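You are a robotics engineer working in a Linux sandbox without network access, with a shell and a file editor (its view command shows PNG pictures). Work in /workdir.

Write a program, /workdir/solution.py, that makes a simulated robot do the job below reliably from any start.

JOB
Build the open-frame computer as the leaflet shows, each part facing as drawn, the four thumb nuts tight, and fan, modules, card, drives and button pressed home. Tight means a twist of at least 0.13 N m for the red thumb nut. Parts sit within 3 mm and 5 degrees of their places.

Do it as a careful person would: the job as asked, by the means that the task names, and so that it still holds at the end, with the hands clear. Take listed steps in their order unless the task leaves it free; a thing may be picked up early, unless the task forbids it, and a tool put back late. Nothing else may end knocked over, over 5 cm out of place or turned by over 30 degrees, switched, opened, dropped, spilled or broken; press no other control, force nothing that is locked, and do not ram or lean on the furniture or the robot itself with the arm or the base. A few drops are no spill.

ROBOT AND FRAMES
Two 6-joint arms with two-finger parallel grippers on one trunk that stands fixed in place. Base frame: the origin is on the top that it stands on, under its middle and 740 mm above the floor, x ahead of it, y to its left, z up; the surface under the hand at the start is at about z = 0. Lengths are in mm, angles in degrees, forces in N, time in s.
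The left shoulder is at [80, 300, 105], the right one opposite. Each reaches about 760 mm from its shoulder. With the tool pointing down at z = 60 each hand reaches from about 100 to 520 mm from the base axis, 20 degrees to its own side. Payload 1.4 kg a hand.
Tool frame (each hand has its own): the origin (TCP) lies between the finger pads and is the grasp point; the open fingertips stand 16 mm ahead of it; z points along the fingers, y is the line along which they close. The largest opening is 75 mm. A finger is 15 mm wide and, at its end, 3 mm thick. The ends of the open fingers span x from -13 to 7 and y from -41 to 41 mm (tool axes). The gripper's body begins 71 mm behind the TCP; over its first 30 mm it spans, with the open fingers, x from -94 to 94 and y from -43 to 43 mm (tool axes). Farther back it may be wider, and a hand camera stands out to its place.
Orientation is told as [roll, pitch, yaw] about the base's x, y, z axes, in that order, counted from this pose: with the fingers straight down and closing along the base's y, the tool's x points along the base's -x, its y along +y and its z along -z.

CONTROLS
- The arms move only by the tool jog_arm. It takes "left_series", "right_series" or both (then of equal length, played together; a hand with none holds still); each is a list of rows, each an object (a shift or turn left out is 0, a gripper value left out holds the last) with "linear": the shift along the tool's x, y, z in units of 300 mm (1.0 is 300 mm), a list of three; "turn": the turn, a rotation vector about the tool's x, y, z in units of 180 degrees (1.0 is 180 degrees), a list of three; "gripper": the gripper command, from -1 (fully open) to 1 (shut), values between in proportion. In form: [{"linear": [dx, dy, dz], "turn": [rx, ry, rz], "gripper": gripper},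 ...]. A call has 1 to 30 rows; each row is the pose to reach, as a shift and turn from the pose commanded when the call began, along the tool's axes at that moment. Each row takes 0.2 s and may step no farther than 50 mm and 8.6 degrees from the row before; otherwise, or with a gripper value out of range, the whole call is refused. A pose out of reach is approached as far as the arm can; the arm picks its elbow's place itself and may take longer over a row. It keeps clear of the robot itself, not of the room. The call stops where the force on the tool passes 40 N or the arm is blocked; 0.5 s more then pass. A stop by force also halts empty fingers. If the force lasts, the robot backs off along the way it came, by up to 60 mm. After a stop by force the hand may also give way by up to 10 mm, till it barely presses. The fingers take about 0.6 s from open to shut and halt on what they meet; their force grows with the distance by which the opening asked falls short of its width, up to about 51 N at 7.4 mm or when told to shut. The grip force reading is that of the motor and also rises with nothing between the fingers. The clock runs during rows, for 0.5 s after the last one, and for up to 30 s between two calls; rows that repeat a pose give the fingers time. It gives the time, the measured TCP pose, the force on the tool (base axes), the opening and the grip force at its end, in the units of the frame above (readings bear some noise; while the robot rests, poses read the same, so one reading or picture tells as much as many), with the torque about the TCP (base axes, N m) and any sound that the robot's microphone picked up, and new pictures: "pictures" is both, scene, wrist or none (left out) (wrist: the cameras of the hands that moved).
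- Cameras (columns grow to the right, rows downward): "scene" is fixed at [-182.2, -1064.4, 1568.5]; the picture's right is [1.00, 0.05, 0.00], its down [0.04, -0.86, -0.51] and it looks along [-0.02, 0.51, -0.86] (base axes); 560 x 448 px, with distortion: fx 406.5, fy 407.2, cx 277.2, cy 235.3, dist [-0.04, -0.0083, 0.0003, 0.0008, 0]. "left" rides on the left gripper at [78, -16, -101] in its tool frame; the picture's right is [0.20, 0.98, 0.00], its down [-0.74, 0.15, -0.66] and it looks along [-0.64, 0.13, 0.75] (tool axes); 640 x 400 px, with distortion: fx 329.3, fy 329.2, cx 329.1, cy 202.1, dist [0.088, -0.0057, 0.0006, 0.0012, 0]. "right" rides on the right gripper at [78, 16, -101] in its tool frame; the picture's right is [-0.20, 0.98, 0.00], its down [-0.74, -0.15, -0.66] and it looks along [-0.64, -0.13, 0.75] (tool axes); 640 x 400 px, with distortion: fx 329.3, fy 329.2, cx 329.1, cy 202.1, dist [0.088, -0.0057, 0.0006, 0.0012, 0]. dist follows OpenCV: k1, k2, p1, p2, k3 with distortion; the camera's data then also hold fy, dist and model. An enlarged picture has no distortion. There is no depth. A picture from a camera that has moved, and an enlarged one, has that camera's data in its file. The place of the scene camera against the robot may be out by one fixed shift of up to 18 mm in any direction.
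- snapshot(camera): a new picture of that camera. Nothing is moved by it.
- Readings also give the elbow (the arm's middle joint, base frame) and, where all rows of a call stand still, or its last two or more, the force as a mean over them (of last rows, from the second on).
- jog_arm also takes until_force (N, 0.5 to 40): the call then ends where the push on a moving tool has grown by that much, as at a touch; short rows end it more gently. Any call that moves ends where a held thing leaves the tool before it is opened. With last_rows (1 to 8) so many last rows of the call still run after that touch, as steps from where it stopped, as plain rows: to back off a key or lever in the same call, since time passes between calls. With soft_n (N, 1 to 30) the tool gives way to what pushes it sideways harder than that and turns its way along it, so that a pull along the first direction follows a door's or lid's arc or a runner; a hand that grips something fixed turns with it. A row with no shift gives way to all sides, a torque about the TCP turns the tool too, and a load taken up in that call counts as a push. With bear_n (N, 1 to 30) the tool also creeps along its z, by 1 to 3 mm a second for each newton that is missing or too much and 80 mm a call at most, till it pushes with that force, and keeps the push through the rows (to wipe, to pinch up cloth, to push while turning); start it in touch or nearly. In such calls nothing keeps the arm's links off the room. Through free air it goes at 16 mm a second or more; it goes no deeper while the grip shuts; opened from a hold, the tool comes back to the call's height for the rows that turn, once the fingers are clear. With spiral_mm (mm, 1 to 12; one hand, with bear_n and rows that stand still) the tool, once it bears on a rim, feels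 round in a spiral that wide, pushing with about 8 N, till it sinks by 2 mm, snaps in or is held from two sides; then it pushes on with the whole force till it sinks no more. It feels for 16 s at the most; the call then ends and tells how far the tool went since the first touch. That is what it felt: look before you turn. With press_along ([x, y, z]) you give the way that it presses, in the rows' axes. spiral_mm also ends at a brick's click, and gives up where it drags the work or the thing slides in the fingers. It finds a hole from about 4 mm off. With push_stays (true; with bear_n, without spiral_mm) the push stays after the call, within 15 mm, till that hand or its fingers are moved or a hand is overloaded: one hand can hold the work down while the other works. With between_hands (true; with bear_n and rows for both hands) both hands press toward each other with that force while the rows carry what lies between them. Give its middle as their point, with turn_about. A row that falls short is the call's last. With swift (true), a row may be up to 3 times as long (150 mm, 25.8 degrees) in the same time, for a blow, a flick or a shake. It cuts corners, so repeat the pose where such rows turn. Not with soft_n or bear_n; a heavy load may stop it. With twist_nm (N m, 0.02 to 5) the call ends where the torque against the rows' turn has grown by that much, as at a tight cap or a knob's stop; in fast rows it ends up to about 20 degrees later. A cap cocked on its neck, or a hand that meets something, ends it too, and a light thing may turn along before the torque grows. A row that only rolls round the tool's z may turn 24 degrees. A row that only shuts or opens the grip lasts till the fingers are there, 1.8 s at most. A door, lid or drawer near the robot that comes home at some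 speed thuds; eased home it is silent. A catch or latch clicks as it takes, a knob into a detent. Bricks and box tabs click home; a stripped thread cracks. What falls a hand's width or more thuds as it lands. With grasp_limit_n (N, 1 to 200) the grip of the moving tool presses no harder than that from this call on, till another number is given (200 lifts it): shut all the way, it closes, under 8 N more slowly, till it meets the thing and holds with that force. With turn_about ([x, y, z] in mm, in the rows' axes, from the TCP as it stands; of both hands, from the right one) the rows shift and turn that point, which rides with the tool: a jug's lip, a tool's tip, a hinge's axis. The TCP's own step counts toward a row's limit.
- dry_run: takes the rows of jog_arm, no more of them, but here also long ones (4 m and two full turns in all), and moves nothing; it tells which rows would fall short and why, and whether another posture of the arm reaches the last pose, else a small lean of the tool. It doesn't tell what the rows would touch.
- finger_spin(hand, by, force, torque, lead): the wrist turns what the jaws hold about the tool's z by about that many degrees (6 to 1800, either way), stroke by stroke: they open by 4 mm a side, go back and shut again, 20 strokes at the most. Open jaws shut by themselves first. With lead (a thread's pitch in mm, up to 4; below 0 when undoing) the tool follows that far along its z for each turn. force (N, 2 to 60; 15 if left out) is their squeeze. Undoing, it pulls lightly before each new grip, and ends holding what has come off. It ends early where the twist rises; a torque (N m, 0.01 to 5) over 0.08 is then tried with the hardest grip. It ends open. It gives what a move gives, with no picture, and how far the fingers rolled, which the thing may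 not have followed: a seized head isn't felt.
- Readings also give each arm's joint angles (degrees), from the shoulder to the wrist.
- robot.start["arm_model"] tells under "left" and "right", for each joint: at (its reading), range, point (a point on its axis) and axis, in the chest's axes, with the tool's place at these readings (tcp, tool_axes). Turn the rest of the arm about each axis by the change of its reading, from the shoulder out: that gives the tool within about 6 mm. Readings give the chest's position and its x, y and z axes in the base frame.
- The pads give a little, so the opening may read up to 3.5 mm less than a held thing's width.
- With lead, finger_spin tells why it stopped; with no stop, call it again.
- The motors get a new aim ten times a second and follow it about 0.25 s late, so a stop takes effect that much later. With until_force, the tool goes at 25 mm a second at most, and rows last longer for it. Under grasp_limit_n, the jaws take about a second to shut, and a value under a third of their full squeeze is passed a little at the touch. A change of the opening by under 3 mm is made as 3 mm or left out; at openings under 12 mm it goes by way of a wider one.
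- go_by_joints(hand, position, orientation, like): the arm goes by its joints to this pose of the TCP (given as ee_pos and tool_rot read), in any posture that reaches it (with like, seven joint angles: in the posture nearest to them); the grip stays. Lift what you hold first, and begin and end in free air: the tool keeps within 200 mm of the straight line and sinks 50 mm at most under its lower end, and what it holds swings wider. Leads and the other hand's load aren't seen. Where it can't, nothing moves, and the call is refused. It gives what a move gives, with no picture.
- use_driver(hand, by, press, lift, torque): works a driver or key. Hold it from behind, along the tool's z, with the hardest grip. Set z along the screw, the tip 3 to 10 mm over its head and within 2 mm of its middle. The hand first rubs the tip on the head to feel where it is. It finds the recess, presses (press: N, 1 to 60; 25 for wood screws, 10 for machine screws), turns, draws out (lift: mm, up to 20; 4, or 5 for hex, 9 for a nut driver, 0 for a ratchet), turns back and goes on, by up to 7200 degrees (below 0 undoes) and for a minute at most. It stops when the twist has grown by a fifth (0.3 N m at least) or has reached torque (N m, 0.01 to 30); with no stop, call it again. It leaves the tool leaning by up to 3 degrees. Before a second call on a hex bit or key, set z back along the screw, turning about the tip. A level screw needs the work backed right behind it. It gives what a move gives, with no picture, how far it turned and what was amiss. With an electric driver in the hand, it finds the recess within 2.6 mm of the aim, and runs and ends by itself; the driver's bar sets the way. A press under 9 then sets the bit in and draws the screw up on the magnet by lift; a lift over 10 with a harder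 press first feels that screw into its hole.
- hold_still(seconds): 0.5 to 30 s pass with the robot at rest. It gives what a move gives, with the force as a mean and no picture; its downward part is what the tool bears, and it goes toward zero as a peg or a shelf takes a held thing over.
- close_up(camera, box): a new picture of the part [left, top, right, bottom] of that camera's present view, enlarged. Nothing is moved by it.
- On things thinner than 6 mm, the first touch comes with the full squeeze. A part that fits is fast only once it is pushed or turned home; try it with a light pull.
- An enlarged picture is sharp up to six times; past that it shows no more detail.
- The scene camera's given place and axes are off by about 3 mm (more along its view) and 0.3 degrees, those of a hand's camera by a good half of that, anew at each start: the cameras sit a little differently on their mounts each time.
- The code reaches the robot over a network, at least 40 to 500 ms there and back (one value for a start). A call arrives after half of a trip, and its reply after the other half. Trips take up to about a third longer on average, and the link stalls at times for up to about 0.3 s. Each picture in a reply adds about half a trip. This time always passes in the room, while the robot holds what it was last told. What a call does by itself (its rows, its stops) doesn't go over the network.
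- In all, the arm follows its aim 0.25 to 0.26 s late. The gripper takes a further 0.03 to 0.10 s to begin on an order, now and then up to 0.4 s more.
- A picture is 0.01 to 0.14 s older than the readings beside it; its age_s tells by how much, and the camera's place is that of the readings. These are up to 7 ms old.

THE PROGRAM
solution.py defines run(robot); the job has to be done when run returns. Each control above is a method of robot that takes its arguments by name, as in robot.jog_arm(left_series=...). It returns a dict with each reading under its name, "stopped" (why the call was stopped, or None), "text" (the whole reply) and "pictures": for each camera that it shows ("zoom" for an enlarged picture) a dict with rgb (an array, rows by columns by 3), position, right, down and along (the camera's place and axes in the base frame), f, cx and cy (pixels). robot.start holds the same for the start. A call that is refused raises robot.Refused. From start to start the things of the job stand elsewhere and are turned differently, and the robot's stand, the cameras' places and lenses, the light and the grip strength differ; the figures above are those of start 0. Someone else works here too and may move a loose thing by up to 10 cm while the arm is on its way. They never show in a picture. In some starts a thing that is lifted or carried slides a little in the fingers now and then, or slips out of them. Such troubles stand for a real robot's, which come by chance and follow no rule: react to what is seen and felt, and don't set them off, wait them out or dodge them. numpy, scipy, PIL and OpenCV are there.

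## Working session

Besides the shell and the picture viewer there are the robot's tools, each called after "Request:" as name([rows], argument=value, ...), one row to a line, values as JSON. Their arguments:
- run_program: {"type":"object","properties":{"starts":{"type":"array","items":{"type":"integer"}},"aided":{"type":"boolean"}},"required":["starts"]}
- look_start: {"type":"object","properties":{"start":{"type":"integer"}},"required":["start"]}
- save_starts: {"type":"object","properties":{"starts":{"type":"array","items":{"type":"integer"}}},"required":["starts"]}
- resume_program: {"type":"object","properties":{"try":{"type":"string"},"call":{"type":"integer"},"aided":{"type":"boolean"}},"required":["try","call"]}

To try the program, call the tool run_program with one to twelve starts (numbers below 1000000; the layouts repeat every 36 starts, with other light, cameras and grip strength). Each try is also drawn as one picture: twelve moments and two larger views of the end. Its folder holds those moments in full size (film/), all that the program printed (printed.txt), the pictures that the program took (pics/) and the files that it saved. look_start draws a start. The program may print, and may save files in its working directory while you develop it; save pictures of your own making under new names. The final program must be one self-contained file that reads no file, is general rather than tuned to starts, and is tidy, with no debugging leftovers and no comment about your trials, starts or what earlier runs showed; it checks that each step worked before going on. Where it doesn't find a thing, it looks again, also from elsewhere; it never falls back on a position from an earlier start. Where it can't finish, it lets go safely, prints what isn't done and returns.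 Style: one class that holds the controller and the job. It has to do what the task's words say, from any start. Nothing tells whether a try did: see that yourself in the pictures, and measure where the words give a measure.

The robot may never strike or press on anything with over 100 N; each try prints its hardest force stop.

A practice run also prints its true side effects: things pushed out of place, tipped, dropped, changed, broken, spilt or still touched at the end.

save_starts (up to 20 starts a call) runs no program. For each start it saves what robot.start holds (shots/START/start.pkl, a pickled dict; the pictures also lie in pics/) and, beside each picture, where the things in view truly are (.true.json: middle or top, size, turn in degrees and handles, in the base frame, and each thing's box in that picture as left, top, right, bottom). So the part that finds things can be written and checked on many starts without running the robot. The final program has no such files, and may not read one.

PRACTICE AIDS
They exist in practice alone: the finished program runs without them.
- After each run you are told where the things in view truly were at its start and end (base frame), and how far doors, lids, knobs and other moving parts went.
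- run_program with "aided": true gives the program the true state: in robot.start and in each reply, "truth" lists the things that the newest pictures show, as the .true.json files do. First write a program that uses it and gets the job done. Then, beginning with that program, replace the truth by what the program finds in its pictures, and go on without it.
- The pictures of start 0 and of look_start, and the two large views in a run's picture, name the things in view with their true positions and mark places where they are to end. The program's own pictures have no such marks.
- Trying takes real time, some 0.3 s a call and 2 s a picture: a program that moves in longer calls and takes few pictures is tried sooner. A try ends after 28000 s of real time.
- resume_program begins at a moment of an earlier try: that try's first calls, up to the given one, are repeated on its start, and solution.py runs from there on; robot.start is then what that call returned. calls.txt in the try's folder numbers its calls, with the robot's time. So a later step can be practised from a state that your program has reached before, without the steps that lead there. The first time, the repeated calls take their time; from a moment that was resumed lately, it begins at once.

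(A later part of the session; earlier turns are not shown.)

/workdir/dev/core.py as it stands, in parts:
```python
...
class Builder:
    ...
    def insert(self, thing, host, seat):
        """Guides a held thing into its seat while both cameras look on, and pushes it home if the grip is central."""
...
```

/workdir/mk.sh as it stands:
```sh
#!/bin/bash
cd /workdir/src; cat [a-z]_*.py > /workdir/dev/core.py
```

```bash
cd /workdir; cat src/h_hand.py src/i_nuts.py
```

```text
    # ------------------------------------------------------------ taking and putting

    def by_size(self):
        return sorted((thing for thing in self.things if thing.kind != 'leaflet'), key=lambda thing: -thing.shape.radius)

    def hosts(self):
        return [thing for thing in self.things if thing.kind in ('frame', 'board') and thing.placed]

    def inspect(self, arm, thing, wider=0., beside=()):
        """Looks closely at a thing. Returns whether it was made out."""
        middle = apply(self.where(thing), thing.shape.middle)
        return thing.kind in self.look(arm, [*beside, thing], middle, 2 * thing.shape.radius + 30 + wider, thing)

    def withdraw(self, arm, distance):
        """Backs the hand off along its fingers, even where its commanded pose isn't known."""
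        if arm.synced:
            self.slide(arm, self.tool(arm) @ at(z=-distance), 8)
        else:
            self.drive(arm, posture(arm.home, np.array([chain(arm.home, arm.cmd)[6] @ at(z=-back) for back in np.linspace(4, distance + 5, 6)])))
            arm.cmd = arm.read

    def straddle(self, arm, width):
        """Sets the fingertips down on the ledge round the chip's lid, which is too low to grip by sight alone.
        Returns whether the lid is between them."""
        self.set_fingers(arm, width + .9)
        if arm.width < width + 3:
            self.dip(arm, DOWN, 5.5)
            self.set_fingers(arm, width - 3.5)
        return abs(arm.width - width) < 1.8

    def grasp(self, arm, thing, k, askew=None):
        """Shuts the fingers on a thing that rests somewhere or that the other hand holds."""
        part, giver = PARTS[thing.kind], thing.holder
        grip, width = part.grips[k], self.opening(thing, part.widths[k], thing.placed)
        beside = self.hosts() if thing.placed else []

        def tool(back):
            return self.where(thing) @ (grip if askew is None else askew) @ at(z=-back)

        need(self.travel(arm, self.solve(arm, tool(BACK)), width, [self.solve(arm, tool(-2))]), 'no way to it')
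        self.set_fingers(arm, width)
        self.look(arm, self.by_size(), subject=thing)
        if not (self.inspect(arm, thing, 15, beside) or self.inspect(arm, thing, 90, beside)):
            if giver is None and not thing.placed:
                self.forget(thing)
            raise RuntimeError('it is not where it was seen')
        self.slide(arm, tool(20))
        self.inspect(arm, thing, 0, beside)
        self.settle(arm, EYE, tool(20), [2, 1.2, 4, 2, 2, 2])
        short = 2 * (thing.kind == 'chip')
        for _ in range(2):
            self.slide(arm, tool(short), 5)
            self.inspect(arm, thing, 0, beside)
            self.settle(arm, EYE, tool(short), [1, .6 if short else 1, 1.5, 1.5, 3, 2])
            if np.all(np.abs(between(self.tool(arm), tool(short))[:3]) < [3.5, 4, 4.5 - short]):
                if part.rescue[k] and not part.round:
                    self.dip(arm, DOWN, 3)
                if not short or self.straddle(arm, part.widths[k]):
                    self.set_fingers(arm, 0)
                break
        if abs(arm.width - part.widths[k] + 1.2) > (1 if short else 3.5):
            self.set_fingers(arm, width)
            self.withdraw(arm, BACK)
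            raise RuntimeError('the fingers missed it')
        pads = at(z=PAD)
        slip = between(pads, inv(self.tool(arm)) @ tool(0) @ pads) * [1, 0, not short, 0, 1, 0]
        T = nudge(pads, slip) @ inv(grip @ pads)
        A = adjoint(inv(T) @ pads)
        arm.held, arm.grip = thing, k
        self.restart(thing, T, A @ spread([1, .4, 1], [1, 2.5, 1]) @ A.T, arm)
        if giver is not None:
            giver.held = None
            self.set_fingers(giver, self.opening(thing, part.widths[giver.grip]))
            self.withdraw(giver, BACK)

    def pick(self, arm, thing, k):
        self.park(self.partner(arm))
        thing.origin = thing.T
        self.grasp(arm, thing, k, self.outset(thing)[1](int(arm.side < 0), k)[1])
        self.slide(arm, at(z=PARTS[thing.kind].rise + 5) @ self.tool(arm), 6)
        self.inspect(arm, thing)

    def hand_over(self, thing, arm, k):
        """Passes a held thing on to this arm."""
        giver = thing.holder
        T, cost = self.meeting(thing, *(k, giver.grip)[::arm.side])
        need(cost < np.inf, 'the hands cannot meet')
        q = self.solve(giver, T @ inv(thing.T))
        if self.clearance(giver, q, giver.width, self.obstacles(giver), self.load(giver))[0] < 25:
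            self.park(arm)
        need(self.travel(giver, q), 'no way to the other hand')
        self.inspect(giver, thing)
        self.grasp(arm, thing, k)
        self.inspect(giver, thing)
        self.inspect(arm, thing)

    def release(self, arm):
        """Opens the fingers and backs off."""
        thing, arm.held = arm.held, None
        self.restart(thing, self.where(thing), spread(1, 1.5))
        self.set_fingers(arm, self.opening(thing, PARTS[thing.kind].widths[arm.grip], True))
        self.withdraw(arm, BACK)

    def facing(self, thing, goal):
        """The turn of the goal that suits the grip with which a thing is held."""
        costs, crowded = self.station(thing, goal, True)
        hold = int(thing.holder.side < 0), thing.holder.grip
        need(costs[hold] < np.inf and crowded(*hold)[0] < np.inf, 'its place is out of reach with this grip')
        return crowded(*hold)[1]

    def put_down(self, thing, spot):
        arm, spot = thing.holder, spot @ self.facing(thing, spot)
        self.park(self.partner(arm))
        above = at(z=PARTS[thing.kind].rise + 10) @ spot @ inv(thing.T)
        need(self.travel(arm, self.solve(arm, above)), 'no way to the table')
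        self.look(arm, self.by_size(), subject=thing)
        self.slide(arm, at(z=6) @ spot @ inv(thing.T), 5)
        self.dip(arm, thing.T, self.where(thing)[2, 3] - spot[2, 3] + 6)
        self.release(arm)
        self.restart(thing, level(thing.T), spread([2, 2, .3], [.15, .15, 3]))
        self.inspect(arm, thing, 15)

    def lay_down(self, arm):
        """Lowers what a hand holds, as it is, onto a free place on the table and lets go."""
        thing, lie = arm.held, pose(self.where(arm.held)[:3, :3])
        hull = apply(lie, thing.shape.hull)
        lie[:3, 3] = -hull[:, 0].mean(), -hull[:, 1].mean(), -hull[:, 2].min()
        room, tools = self.obstacles(arm), self.free_spots(thing, lie) @ lie @ inv(thing.T)
        costs = self.reach_cost(arm, tools, 40) + self.rng.uniform(0, 5, len(tools))
        (k,), cost = cheapest(costs, lambda k: self.crowding(arm, tools[k], arm.width + 8, room))
        need(cost < np.inf and self.travel(arm, self.solve(arm, at(z=40) @ tools[k])), 'there is no place to let go')
        self.slide(arm, tools[k], 5)
        self.release(arm)

    def move_aside(self, thing):
        """Lays a thing that has fallen awkwardly down elsewhere, if it can be taken at all. It is then sought anew."""
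        costs, crowded = self.outset(thing)
        (side, k), cost = cheapest(costs, lambda *hold: crowded(*hold)[0])
        if cost < np.inf and thing.T[2, 2] < .7:
            self.pick(self.arms[side], thing, k)
            self.lay_down(self.arms[side])
        self.forget(thing)

    def bring(self, things, goal):
        """Takes one of these things in a grip with which it can be put at the goal."""
        for _ in range(3):
            way, thing = self.best_way(things, goal)
            self.note('way', way, thing)
            if way.cost == np.inf and thing.holder is None:
                self.move_aside(thing)
            need(way.cost < np.inf, 'it is out of reach')
            self.current, self.holds, things = thing, way.holds, [thing]
            if thing.holder is None:
                self.pick(way.holds[0][0], thing, way.holds[0][1])
            for arm, k in way.holds[1:]:
                self.hand_over(thing, arm, k)
            if way.spot is None:
                return thing
            self.put_down(thing, way.spot)
        raise RuntimeError('no grip suits its place')

    # ------------------------------------------------------------ fitting parts

    def offset(self, thing, host, seat):
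        """The step from a seat, turned as suits the thing, to the thing."""
        steps = [between(self.where(host) @ seat @ turn, self.where(thing)) for turn in PARTS[thing.kind].turns]
        return min(steps, key=lambda step: abs(step[5]))

    def press(self, arm, force, sideways=(0, 0, 0)):
        """Pushes a held thing down, and then also sideways, with a growing force, and eases off again."""
        start, q, point = arm.cmd, self.joints(arm), self.where(arm.held)[:3, 3]
        down, aside = force * self.thrust(arm, q, point), self.thrust(arm, q, point, sideways)
        shares = [(min(step / (3 if np.any(sideways) else 6), 1), np.clip(step / 5 - .4, 0, 1)) for step in range(1, 13)]
        self.drive(arm, [np.clip(start + a * down + b * aside, LOW, HIGH) for a, b in shares] + [start] * 3)

    def insert(self, thing, host, seat):
        """Guides a held thing into its seat while both cameras look on, and pushes it home if the grip is central."""
        arm, part, partner = thing.holder, PARTS[thing.kind], self.partner(thing.holder)
        seat, size = seat @ self.facing(thing, self.where(host) @ seat), 2 * thing.shape.radius + 30
        allowed, mouth = [.45, .45, 1, 1.8, 1.8, 1e3 if part.round else .5 / thing.shape.radius / DEG], mouth_height(thing.kind, seat)

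        def goal(height):
            return self.where(host) @ seat @ at(z=height)

        def height():
            return between(goal(0), self.where(thing))[2]

        def on_rim():
            return height() > mouth - .7

        def check(wider=0):
            point = goal(height() / 2 + mouth / 2)[:3, 3]
            return set().union(*(self.look(eye, self.hosts() + [thing], point, size + wider, thing) for eye in eyes))

        def align():
            self.slide(arm, goal(mouth + 6) @ inv(thing.T), 5)
            for _ in range(4):
                check()
                above = height() - mouth
                if not 3 < above < 10:
                    self.dip(arm, thing.T, above - 6)
                if not self.settle(arm, thing.T, goal(mouth - 1) @ pose(p=bias), allowed, True, 4) and 3 < above < 10:
                    break

        def feel():
            """Touching the rim tells the depth at which the camera sees a small thing; then it is pushed toward the hole."""
            if part.round and self.reply[arm.name + '_force'][2] > 3:
                sight = self.where(thing)[:3, 3] - self.camera(arm)[:3, 3]
                shift = sight / max(-sight[2], norm(sight) / 2) * np.clip(height() - mouth - .3, 0, 2.5)
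                thing.T = thing.T @ pose(p=shift @ self.where(thing)[:3, :3])
            way = (goal(height()) - self.where(thing))[:3, 3] + self.rng.normal(0, [.2, .2, 0])
            self.press(arm, 3.5, 2.2 * way / norm(way))

        def stuck():
            return on_rim() or part.snaps and height() > part.rest + 6

        def lower():
            for _ in range(8 * (not on_rim())):
                before = height()
                if before > part.rest + 1:
                    self.slide(arm, goal(max(before - 12, part.rest - 3)) @ inv(thing.T), 4, 0)
                if height() > before - 2:
                    break

        def loosely_in():
            step = between(goal(part.rest), self.where(thing))
            return step[2] < min(3, (mouth - part.rest) / 2.2) and norm(step[:2]) < 2.5

        self.park(partner)
        need(self.travel(arm, self.solve(arm, goal(mouth + 18) @ inv(thing.T))), 'no way to its place')
        self.snapped, self.aim = False, (thing, goal)
        central, bias = norm(apply(inv(thing.T), (0, 0, PAD))[:2]) < 13, np.zeros(3)
        for attempt in range(5):
            if not arm.synced:
                self.sync(arm)
            if attempt in (0, 2):
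                eyes = [arm] + [partner] * self.watch(partner, goal(mouth + 5)[:3, 3], thing, spread(allowed[:3], allowed[3:]))
            seen = set().union(*(self.look(eye, self.by_size(), subject=thing) for eye in eyes))
            if not seen & check(30) & {'frame', 'board'}:
                self.slide(arm, at(z=50) @ self.tool(arm))
                self.follow_frame()
                raise RuntimeError('the frame is not where it was seen')
            align()
            self.note('settled', arm)
            self.dip(arm, thing.T, height() - mouth + 8)
            check()
            self.note('dipped', arm)
            missed = between(goal(height()), self.where(thing))[:3]
            lower()
            for _ in range(2):
                if stuck():
                    feel()
                    check()
                    self.note('felt', arm)
                    lower()
            if stuck():
                bias = np.clip(bias - np.clip(.3 * missed, -.6, .6), -1.5, 1.5)
                continue
            for force in (part.push, part.push + 5)[:1 + part.snaps] if central or not part.snaps else [5]:
                if arm.synced and not self.snapped:
                    self.press(arm, force)
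            check()
            self.note('down', arm)
            if self.snapped and not on_rim() or loosely_in() and (attempt > 0 or not (central and part.snaps)):
                self.release(arm)
                thing.placed = True
                check(20)
                self.note('released', arm)
                return
        self.slide(arm, goal(mouth + 18) @ inv(thing.T), 5)
        raise RuntimeError('it does not go in')

    def press_home(self, thing):
        """Takes a thing that lies loose in its seat by the middle and pushes it home. Returns whether it is made out."""
        part = PARTS[thing.kind]
        costs, crowded = self.station(thing, thing.T, True)
        (side, k), cost = cheapest(costs + 10 * part.costs, lambda *hold: crowded(*hold)[0])
        need(cost < np.inf, 'it cannot be pressed home')
        arm = self.arms[side]
        thing.T = thing.T @ crowded(side, k)[1]
        self.park(self.partner(arm))
        self.grasp(arm, thing, k)
        self.note('regrip', arm)
        self.dip(arm, thing.T, 3)
        self.press(arm, part.push + 3)
        self.release(arm)
        return self.inspect(arm, thing, 20, self.hosts())

    # ------------------------------------------------------------ turning nuts

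    def stroke(self, arm, nut, seat):
        """The best way for an arm to turn a nut on its seat: its worth, and the tool poses of a stroke in the seat's frame."""
        room, best = self.obstacles(arm, [(nut, None)], parked=True), (0, None)
        for lean in (0, 10, -10, 20, -20, 30, -30, 40, -40):
            if best[0] < LONGEST_STROKE - abs(lean):
                tools = np.array([T for T, _, _ in grips(18, range(720, 0, -6), [(0, 0, 14.5)], [lean])])
                q = self.solve(arm, seat @ tools[:60])
                free = np.minimum(self.slack(arm, q), self.slack(arm, self.solve(arm, at(z=25) @ seat @ tools[:60]))) > 4
                free[free] = self.clearance(arm, q[free], NUT_OPENING, room, wary=True) > .5
                for usable, run in itertools.groupby(range(120), lambda k: free[k % 60]):
                    run = list(run)
                    spare = max(len(run) - LONGEST_STROKE // 6, 0) // 2
                    run = run[spare:len(run) - spare]
                    if usable and 6 * len(run) - abs(lean) > best[0]:
                        best = 6 * len(run) - abs(lean), tools[run]
        return best

    def sweep(self, arm, tools, push=0., **options):
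        """Takes the tool through poses, one a row, pushing down."""
        q = self.solve(arm, tools)
        directions = np.clip(np.diff(q, axis=0, prepend=[self.joints(arm)]) / .1, -1, 1)
        commands = [self.command(arm, goal, direction) + push * self.thrust(arm, goal, T[:3, 3])
                    for goal, direction, T in zip(q, directions, tools)]
        return self.drive(arm, np.clip(commands + commands[-1:], LOW, HIGH), swift=True, **options)

    def tighten(self, nut, host, seat):
        """Turns a nut down, stroke by stroke, till it is tight."""
        ways = [(self.stroke(arm, nut, self.where(host) @ seat), arm) for arm in self.arms]
        (worth, tools), arm = max(ways, key=lambda way: way[0][0])
        need(worth > 20, 'there is no room to turn it')

        def height():
            return between(self.where(host) @ seat, nut.T)[2]

        def axis():
            return self.where(host) @ seat @ at(z=max(height(), 0))

        def check():
            self.cov[nut.states, nut.states] += spread([.1, .1, 1], .1)
            self.look(arm, self.hosts() + [nut], axis()[:3, 3], 80, nut)
            self.note('turned', arm)

        def twist():
            self.sweep(arm, axis() @ tools[:1])
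            self.set_fingers(arm, 0, grasp_limit_n=38)
            done = 0
            for stop in range(4, min(13, len(tools)) * (height() < 2.2), 2):
                rows, done = tools[done + 1:stop + 1], stop
                if not self.sweep(arm, axis() @ rows, 2):
                    break
                if self.reply[arm.name + '_ft_torque'][2] > TIGHT:
                    return True
            self.sweep(arm, axis() @ tools[done:][::-2][::-1], 2)
            nut.T = nut.T @ at(z=-PITCH * (len(tools) - 1) / 60)
            return False

        self.park(self.partner(arm))
        arm.synced = False
        for count in range(int(5400 / worth)):
            if arm.synced:
                self.sweep(arm, axis() @ tools[::2][::-1])
            else:
                need(self.travel(arm, self.solve(arm, at(z=25) @ axis() @ tools[0]), NUT_OPENING), 'no way to it')
                self.set_fingers(arm, NUT_OPENING)
                check()
                self.slide(arm, axis() @ tools[0], 5)
            if count % 3 == 0:
                check()
            tight = twist()
            self.set_fingers(arm, NUT_OPENING, grasp_limit_n=200)
            if tight or not arm.synced:
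                check()
                self.withdraw(arm, 25)
            if tight:
                return
        self.withdraw(arm, 25)
        raise RuntimeError('it does not get tight')
```

```bash
cd /workdir; cat src/j_job.py src/z_dev.py; cat dev/harness.py dev/stub.py; cat summ.py
```

```text
    # ------------------------------------------------------------ the job

    def secure(self, thing, host, seat):
        """Makes a thing fast that has been put into its seat, and checks that it sits right."""
        part = PARTS[thing.kind]

        def sits():
            step = self.offset(thing, host, seat)
            rise = step[2] - part.rest + (thing.kind == 'chip') * 19 * norm(step[3:5])
            return norm(step[:2]) < 3 and rise < 2 and norm(step[3:5]) < (9 if part.round or part.snaps else 4) * DEG

        thing.placed = self.snapped or sits()
        for _ in range(2):
            arm = None if thing.placed else self.overlook(thing.T[:3, 3], 150)
            if arm is not None:
                turn = at(yaw=self.offset(thing, host, seat)[5] / -DEG)
                self.look(arm, self.hosts())
                self.restart(thing, pose(level(thing.T @ turn)[:3, :3], apply(host.T @ seat, (0, 0, part.rest))), spread(1, 1.5))
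                thing.placed = self.inspect(arm, thing, 30, self.hosts()) and sits()
        need(thing.placed, 'it does not sit right')
        if thing.kind == 'nut':
            self.tighten(thing, host, seat)
        elif part.snaps and not self.snapped:
            plainly_home = self.press_home(thing) and part.rest > 4 and norm(self.offset(thing, host, seat)[:3]) < 1
            thing.placed = self.snapped or plainly_home
            need(thing.placed, 'it does not snap in')

    def recover(self):
        """Frees the hands after a mishap, and sets the planner against the grips that led to it."""
        for arm, k in self.holds:
            grips = PARTS[self.current.kind].grips
            alike = np.exp(-norm(grips[:, :3, 3] - grips[k, :3, 3]) / 20 - norm((grips - grips[k])[:, :3, :3].reshape(-1, 9)))
            self.current.shunned = self.current.shunned + 2 * np.outer([arm.side > 0, arm.side < 0], alike)
        self.holds = []
        for arm in self.arms:
            self.cov += self.upset(None, arm) / 2
            if arm.held is not None and arm.held.placed:
                self.release(arm)
            elif arm.held is None and not arm.parked:
                self.set_fingers(arm, arm.width + 4 * (arm.width > 3), grasp_limit_n=200)
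                self.withdraw(arm, 25)

    def install(self, kind, host_kind, seat):
        """One step of the leaflet, begun anew whenever something goes wrong. Returns what is amiss, or None."""
        self.current, self.holds, troubles = None, [], []
        while len(troubles) < 12 and troubles.count('it cannot be found') < 3:
            try:
                if troubles:
                    self.recover()
                self.search([kind, host_kind])
                self.allow_sliding()
                host, loose = self.all_of(host_kind), [thing for thing in self.all_of(kind) if not thing.placed]
                if self.current is None or not self.current.placed:
                    need(host and loose, 'it cannot be found')
                    held = [thing for thing in loose if thing.holder is not None]
                    self.insert(self.bring(held or loose, host[0].T @ seat), host[0], seat)
                self.secure(self.current, host[0], seat)
                return None
            except RuntimeError as trouble:
                troubles.append(str(trouble))
                print(f'{kind}: {trouble}')
        return troubles[-1]

    def finish(self):
        """Puts back what a hand still holds, or else lays it on the table, and takes the hands clear."""
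        for arm, attempt in itertools.product(self.arms, range(4)):
            try:
                if arm.held is not None and arm.held.placed:
                    self.release(arm)
                elif arm.held is not None and attempt == 0:
                    self.put_down(arm.held, arm.held.origin)
                elif arm.held is not None:
                    self.lay_down(arm)
                self.park(arm)
                if not arm.parked:
                    self.withdraw(arm, 25)
            except RuntimeError as trouble:
                print(f'{arm.name} hand: {trouble}')

    def build(self):
        self.begin()
        for number, (kind, host_kind, seat) in enumerate(STEPS):
            amiss = self.install(kind, host_kind, seat)
            if amiss is not None:
                print(f'Stopped at the {kind}: {amiss}. Not done:', ', '.join(step[0] for step in STEPS[number:]))
                break
        else:
            print('The computer is built.')
        self.finish()
    def note(self, *a):
        pass
import sys,time,pickle,os
os.environ['OPENBLAS_NUM_THREADS']='1'
sys.path.insert(0,'/workdir/dev')
import core
from core import *
np.set_printoptions(precision=2,suppress=True,linewidth=220)
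NAMES={'open frame':('frame',PLATE_Z-23),'green motherboard':('board',21.6-36),'white spacer':('spacer',-8),'red thumb nut':('nut',-10),'start button':('button',-12),'cpu chip':('chip',-2),
 'heat sink':('sink',-18),'heat sink fan':('fan',-8),'ram module':('module',-17),'graphics card':('card',-38),'solid-state drive':('drive',-50),'chip stand':('chip_stand',-7),
 'module stand':('module_stand',-5),'card stand':('card_stand',-8),'drive stand':('drive_stand',-11),'motherboard rest':('board_stand',-10),'computer leaflet':('leaflet',-133)}
def tpose(t):
    k,dz=NAMES[t['name']];c=t['centre'];return k,at(c[0],c[1],c[2]+dz,t['yaw'])@at(y=2.9*(k=='card'))
def ypr(T): return np.r_[T[:3,3],Rotation.from_matrix(T[:3,:3]).as_euler('ZYX',degrees=True)]
def dd(s): return np.r_[s[:3],s[3:]/DEG]
core.ypr=ypr;core.dd=dd
def overlay(view,items,others,s=1.):
    o=(255*(view.rgb[...,::-1]/255.)**.75).astype(np.uint8);o=cv2.resize(o,None,fx=s,fy=s,interpolation=cv2.INTER_CUBIC) if s!=1 else o.copy()
    for m,M in items:
        e=visible_edges(view,m,M,[x for x in others if not np.allclose(x[1],M,atol=4) or x[0] is not m],900)
        if not len(e.u): continue
        off,q=edge_candidates(view,e,3,.8,3);good=(q*(np.abs(off)<1.3)).max(1)>.3
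        for u,g in zip(e.u,good): cv2.circle(o,tuple(np.round(((u+.5)*s-.5)*8).astype(int)),6,(0,255,255) if g else (255,0,255),-1,cv2.LINE_AA,3)
    return o
class Spy:
    def __init__(s,r): sys.stdout=open('log.txt','w',1);s.r=r;s.start=r.start;s.Refused=r.Refused;s.truth=r.start.get('truth');s.n=0;s.t={};s.time=0
    def __getattr__(s,name):
        f=getattr(s.r,name)
        def g(**k):
            t=time.time();o=f(**k);s.n+=1;s.t[name]=s.t.get(name,0)+time.time()-t;s.time=o.get('time',s.time)
            if o.get('pictures'): s.truth=o.get('truth')
            if o.get('stopped'): print('  STOP',s.n,name,o['stopped'])
            for kk in o:
                if kk not in s.start and 'every row' not in kk and not kk.startswith('stop') and not o.get('pictures') and 'mean force' not in kk and 'joints allow' not in kk: print('  KEY',s.n,kk,o[kk])
            for l in o.get('text','').split('\n'):
                if l and not l.startswith(('time','left_','right_','chest','stop','heard')) and 'joints allow a turn' not in l and not o.get('pictures'): print('  #',s.n,l[:400])
            return o
        return g
class Dev(Builder):
    cheat=False;verbose=0
    def __init__(s,robot):
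        s.views=[];s.calls=[];s.t0=time.time();s.tm={};super().__init__(Spy(robot))
    def say(s,*a): print(f'[{s.robot.n} {s.robot.time:.0f}s {time.time()-s.t0:.0f}r]',*a,flush=True)
    def call(s,control,**k):
        o=super().call(control,**k)
        s.calls.append(dict(n=s.robot.n,control=control,stopped=o.get('stopped'),opts={a:b for a,b in k.items() if 'series' not in a},arms=[dict(cmd=a.cmd,read=a.read,synced=a.synced,F=o[a.name+'_force'],M=o[a.name+'_ft_torque'],w=a.width,held=a.held and a.held.kind,moved=a.name+'_series' in k) for a in s.arms]))
        return o
    def note(s,what,arm,thing=None):
        if what=='spotted':
            k,a,f,W=thing;r=s.views[arm.no];r.setdefault('spots',[]).append((k,float(a),0 if f is None else float(f.score),W[:2,3].round()))
            if f is not None and f.good and f.count>=15 and f.score*a>=CONVINCING: r['fits'].append((k,f.M,float(f.score),True,None))
            return
        if what=='way':
            s.say('WAY',thing.kind,ypr(s.where(thing))[[0,1,3]].round(),round(float(arm.cost),1),[(a.name,int(k),ypr(PARTS[thing.kind].grips[k]@at(z=PAD)@DOWN).round().astype(int).tolist()) for a,k in getattr(arm,'holds',[])],'' if getattr(arm,'spot',None) is None else ypr(arm.spot)[[0,1,3]].round());return
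        t,goal=s.aim;s.say(' ',what,t.kind,dd(between(goal(0),s.where(t))),'F',s.reply[arm.name+'_force'],'w',arm.width,f'v{len(s.views)-1}')
    def settle(s,arm,T,goal,allowed,*a,**k):
        n=s.robot.n;e0=dd(between(goal,s.tool(arm)@T));r=super().settle(arm,T,goal,allowed,*a,**k)
        if s.verbose and s.robot.n>n: s.say('   settle',r,s.robot.n-n,e0,'->',dd(between(goal,s.tool(arm)@T)))
        return r
    def checkpoint(s,name):
        d={k:v for k,v in s.__dict__.items() if k not in('robot','views','calls','t0','tm','reply','aim','holds')}
        d['reply']={k:v for k,v in s.reply.items() if k!='pictures'};d['n']=s.robot.n;d['time']=s.robot.time
        pickle.dump(d,open(f'ck_{s.robot.n}.pkl','wb'));s.say('CHECKPOINT',name)
    @classmethod
    def restore(c,robot,run,n):
        import glob
        s=c.__new__(c);d=pickle.load(open(glob.glob(f'/workdir/runs/{run}*')[0]+f'/ck_{n}.pkl','rb'));s.robot=Spy(robot);s.robot.n=d.pop('n');s.robot.time=d.pop('time')
        s.__dict__.update(d);s.views=[];s.calls=[];s.t0=time.time();s.tm={}
        for t in s.things: t.shape=SHAPES[t.kind];t.placed|=t.kind=='frame'
        s.__dict__.pop('verbose',0);s.snapped=False;s.holds=[];s.__dict__.setdefault('last_seen',None);s.__dict__.setdefault('paper',np.zeros(CHART.shape[:2]))
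        for t in s.things: t.__dict__.setdefault('shunned',0.);t.__dict__.setdefault('stand',None);t.__dict__.setdefault('merit',1.);t.__dict__.setdefault('origin',t.T)
        if run<'033':
            for t in s.all_of('card'): t.T=t.T@at(y=2.9)
        for a in s.arms: a.__dict__.setdefault('woods',[]);a.drift=slice(a.states.stop-6,a.states.stop)
        return s
    def take(s,arm,point=None,size=60.):
        v=super().take(arm,point,size);v.no=len(s.views);v.truth=s.robot.truth
        os.makedirs('v',exist_ok=True);name=os.path.abspath(f'v/{v.no}.'+('png' if point is None and not getattr(s,'done',0) else 'jpg'));cv2.imwrite(name,v.rgb,[] if name[-3:]=='png' else [cv2.IMWRITE_JPEG_QUALITY,93,cv2.IMWRITE_JPEG_SAMPLING_FACTOR,cv2.IMWRITE_JPEG_SAMPLING_FACTOR_444])
        s.views.append(dict(file=name,f=v.f,centre=v.centre,valid=cv2.imencode('.png',v.valid.astype(np.uint8))[1],arm=arm.name,width=arm.width,mount=arm.mount,read=arm.read,cmd=arm.cmd,up=v.up,call=s.robot.n,truth=v.truth,fits=[],
            camera=s.tool(arm)@arm.mount,other=(s.partner(arm).width,s.tool(s.partner(arm))),things=[(t.kind,s.where(t)) for t in s.things]))
        return v
    def measure(s,view,thing,*a,**k):
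        t=time.time();prior=inv(s.tool(view.arm)@view.arm.mount)@s.where(thing);f=super().measure(view,thing,*a,**k);s.tm['fit']=s.tm.get('fit',0)+time.time()-t
        r=s.views[view.no];r['camera']=s.tool(view.arm)@view.arm.mount;r['things']=[(t.kind,s.where(t)) for t in s.things]
        if f is not None:
            r['fits'].append((thing.kind,f.M,float(f.score),bool(f.good),prior))
            if s.verbose>1 or (s.verbose and not f.good): print(f'    v{view.no} {thing.kind} score {f.score:.2f} n {f.count:.0f} step',dd(f.step),'' if f.good else 'BAD')
        return f
    def route(s,*a,**k):
        t=time.time();p=super().route(*a,**k);s.tm['route']=s.tm.get('route',0)+time.time()-t
        if p is None: s.say('NO ROUTE',a[0].name,s.joints(a[0]),a[1])
        return p
    def discover(s,view,*a,**k):
        if not s.cheat: return super().discover(view,*a,**k)
        for t in view.truth or []:
            if t['name'] not in NAMES: continue
            k,T=tpose(t)
            if not any(o.kind==k and norm(s.where(o)[:2,3]-T[:2,3])<15 for o in s.things) and (k in s.missing() or 'stand' in k):
                if s.last_seen is not None: s.say('REFOUND',t,'last',ypr(s.last_seen))
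                s.add_thing(k,T,spread([1,1,3 if k=='frame' else .3],[3,.3,1] if k=='module' else [.15,2 if k=='card' else .15,1]) if k!='leaflet' else spread(10,3))
        for t in sorted(s.things,key=lambda t:-t.shape.radius):
            if t.kind!='leaflet': s.measure(view,t)
    def install(s,kind,host,seat):
        r=super().install(kind,host,seat);t=s.current;H=s.all_of(host)[0].T@seat
        s.say('DONE' if r is None else 'GAVE UP',kind,'est',dd(s.offset(t,s.all_of(host)[0],seat)) if t is not None else '','true',[ypr(inv(H)@T)[:4] for T in s.truth_of(kind) if norm(T[:2,3]-H[:2,3])<15],s.snapped)
        s.done=getattr(s,'done',0)+(r is None);s.checkpoint(kind);return r
    def job(s,last=99):
        try:
            if not s.things: s.begin();s.checkpoint('survey')
            for st in STEPS[getattr(s,'done',0):last]:
                if s.install(*st) is not None: break
            s.finish()
        except Exception:
            import traceback;traceback.print_exc(file=sys.stdout)
        finally: s.dump()
    def truth_of(s,kind): return [tpose(t)[1] for t in s.robot.truth or [] if t['name'] in NAMES and NAMES[t['name']][0]==kind]
    def dump(s):
        pickle.dump(dict(views=s.views,calls=s.calls,things=[(t.kind,s.where(t)) for t in s.things],errors=[a.errors for a in s.arms]),open('log.pkl','wb'))
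        s.say('times',{k:round(v) for k,v in {**s.robot.t,**s.tm}.items()})
def load_view(r):
    rgb=cv2.imdecode(r['jpg'],1) if 'jpg' in r else cv2.imread(r['dir']+'/v/'+os.path.basename(r['file']) if 'dir' in r else r['file']);v=Record(rgb=rgb,f=r['f'],centre=r['centre'],valid=(np.unpackbits(r['valid'])[:rgb.size//3].reshape(rgb.shape[:2]) if 'jpg' in r else cv2.imdecode(r['valid'],0))>0,blurred={},up=r['up'])
    v.gripper=gripper_shape(r['width']);v.scene=[(v.gripper,inv(r['mount']))]+([(gripper_shape(r['other'][0]),inv(r['camera'])@r['other'][1])] if 'other' in r else [])+[(SHAPES[k],inv(r['camera'])@T) for k,T in r['things']];return v
import sys; sys.path.insert(0,'/workdir/dev')
from harness import *
def run(robot): Dev(robot).job()
import sys,glob,re
for d in sorted(glob.glob('/workdir/runs/'+sys.argv[1]+'*')):
    L=open(d+'/log.txt').read().split('\n');out=[];last=0;tr=[]
    for l in L:
        m=re.match(r'\[(\d+) (\d+)s (\d+)r\] (.*)',l)
        if m:
            n=int(m[1]);w=m[4].split()
            if w[0]=='CHECKPOINT': out.append(f'{w[1][:3]}{n-last}'+('{'+','.join(tr)+'}' if tr else ''));last=n;tr=[]
            elif w[0]=='GAVE': tr.append('GAVEUP')
            elif w[0]=='REFOUND': tr.append('refound')
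            elif w[0]=='WAY':
                h=''.join(x[0] for x in re.findall(r"\('(left|right)'",l))+('T' if re.search(r'\] \[[-\d. ]+\]$',l) else '')
                if len(h)>1: tr.append(h)
            elif w[0]=='times': out.append(f'| {m[3]}r')
        elif re.match(r'\w+( hand)?: ',l): tr.append(l.split(': ',1)[1].replace('it ','')[:22])
        elif 'STOP' in l: tr.append('STOP:'+re.sub(r'.*hand\): ','',l)[4:16])
        elif 'Traceback' in l: tr.append('CRASH')
    s=' '.join(out)+str(tr or '')
    s=re.sub(r'([^,{}]+)(,\1)+(?=[,}])',lambda m:m[1]+'*%d'%(m[0].count(',')+1),s)
    print(d.split('start')[1],s)
```

```bash
cd /workdir; ./mk.sh; python -c "import sys;sys.path.insert(0,'dev');import droptest;print('ok')"
```

```text
ok
```

Request:
run_program(starts=[67,70], aided=true)

```text
start 67: the program ran to its end; ended at 1637 s after 922 calls; force stops 0; side effects: none; picture: runs/043_start67/film.png
truly, at the start (base frame, mm): open frame middle [313.0, 40.0, 23.0], turned -89.0 degrees; green motherboard middle [305.0, 329.0, 36.0], turned -90.0 degrees; white spacer middle [409.0, -192.0, 8.0], turned 73.0 degrees; heat sink middle [543.0, -244.0, 18.0], turned -3.0 degrees; red thumb nut middle [289.0, -444.0, 10.0], turned -32.0 degrees; red thumb nut middle [270.0, -385.0, 10.0], turned 165.0 degrees; red thumb nut middle [467.0, -119.0, 10.0], turned 85.0 degrees; heat sink fan middle [26.0, 124.0, 8.0], turned -161.0 degrees; ram module middle [481.0, 340.0, 21.0], turned -107.0 degrees; ram module middle [517.0, 329.0, 21.0], turned -107.0 degrees; graphics card middle [405.0, -365.0, 42.0], turned -83.0 degrees; solid-state drive middle [458.0, 496.0, 54.0], turned -61.0 degrees; solid-state drive middle [438.0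, 531.0, 54.0], turned -61.0 degrees; start button middle [464.0, 60.0, 12.0], turned 31.0 degrees; card stand middle [408.0, -366.0, 8.0], turned -83.0 degrees; module stand middle [499.0, 335.0, 5.0], turned -107.0 degrees
truly, at the end (base frame, mm): open frame middle [313.0, 40.0, 23.0], turned -89.0 degrees; green motherboard middle [245.0, 432.0, 32.0], turned -65.0 degrees; white spacer middle [152.0, -26.0, 6.0], turned 12.0 degrees; white spacer middle [473.0, -14.0, 8.0], turned 77.0 degrees; white spacer middle [233.0, -282.0, 8.0], turned -84.0 degrees; cpu chip middle [238.0, -184.0, 16.0], turned -122.0 degrees; heat sink middle [474.0, -260.0, 18.0], turned -2.0 degrees; red thumb nut middle [289.0, -444.0, 10.0], turned -32.0 degrees; red thumb nut middle [138.0, 42.0, 8.0], turned 20.0 degrees; red thumb nut middle [270.0, -385.0, 10.0], turned 165.0 degrees; red thumb nut middle [467.0, -119.0, 10.0], turned 85.0 degrees; heat sink fan middle [26.0, 124.0, 8.0], turned -161.0 degrees; ram module middle [478.0, 341.0, 21.0], turned -107.0 degrees; ram module middle [296.0, -48.0, 29.0], turned -91.0 degrees; graphics card middle [305.0, 86.0, 25.0], turned 108.0 degrees; solid-state drive middle [459.0, 497.0, 54.0], turned -61.0 degrees

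start 70: the program ran to its end; ended at 1723 s after 812 calls; force stops 0; side effects: none; picture: runs/043_start70/film.png
truly, at the start (base frame, mm): open frame middle [319.0, 151.0, 23.0], turned -85.0 degrees; green motherboard middle [284.0, 451.0, 36.0], turned -87.0 degrees; white spacer middle [531.0, -265.0, 8.0], turned -122.0 degrees; cpu chip middle [447.0, -78.0, 16.0], turned -120.0 degrees; heat sink middle [307.0, -193.0, 18.0], turned 77.0 degrees; red thumb nut middle [426.0, -194.0, 10.0], turned -165.0 degrees; heat sink fan middle [178.0, 625.0, 8.0], turned 169.0 degrees; ram module middle [471.0, 424.0, 21.0], turned -93.0 degrees; ram module middle [509.0, 422.0, 21.0], turned -93.0 degrees; graphics card middle [219.0, -325.0, 42.0], turned -76.0 degrees; solid-state drive middle [407.0, 638.0, 54.0], turned -54.0 degrees; solid-state drive middle [384.0, 670.0, 54.0], turned -54.0 degrees; start button middle [478.0, 155.0, 12.0], turned -144.0 degrees; module stand middle [490.0, 423.0, 5.0], turned -93.0 degrees; card stand middle [222.0, -326.0, 8.0], turned -76.0 degrees; chip stand middle [447.0, -78.0, 7.0], turned -120.0 degrees
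truly, at the end (base frame, mm): open frame middle [319.0, 151.0, 23.0], turned -85.0 degrees; green motherboard middle [289.0, 453.0, 36.0], turned 96.0 degrees; cpu chip middle [447.0, -78.0, 16.0], turned -120.0 degrees; heat sink middle [330.0, -199.0, 18.0], turned 96.0 degrees; heat sink fan middle [178.0, 625.0, 8.0], turned 169.0 degrees; ram module middle [142.0, 444.0, 3.0], turned -76.0 degrees; ram module middle [499.0, 424.0, 14.0], turned -97.0 degrees; graphics card middle [370.0, -84.0, 17.0], turned -97.0 degrees; solid-state drive middle [411.0, 641.0, 54.0], turned -47.0 degrees; solid-state drive middle [227.0, 22.0, 20.0], turned 4.0 degrees; motherboard rest middle [284.0, 451.0, 10.0], turned -87.0 degrees; card stand middle [222.0, -326.0, 8.0], turned -76.0 degrees; drive stand middle [397.0, 655.0, 11.0], turned -47.0 degrees; module stand middle [490.0, 423.0, 5.0], turned -93.0 degrees
/workdir/dev/core.py:1862: UserWarning: Gimbal lock detected. Setting third angle to zero since it is not possible to uniquely determine all angles.
  self.note('way', way, thing)
```

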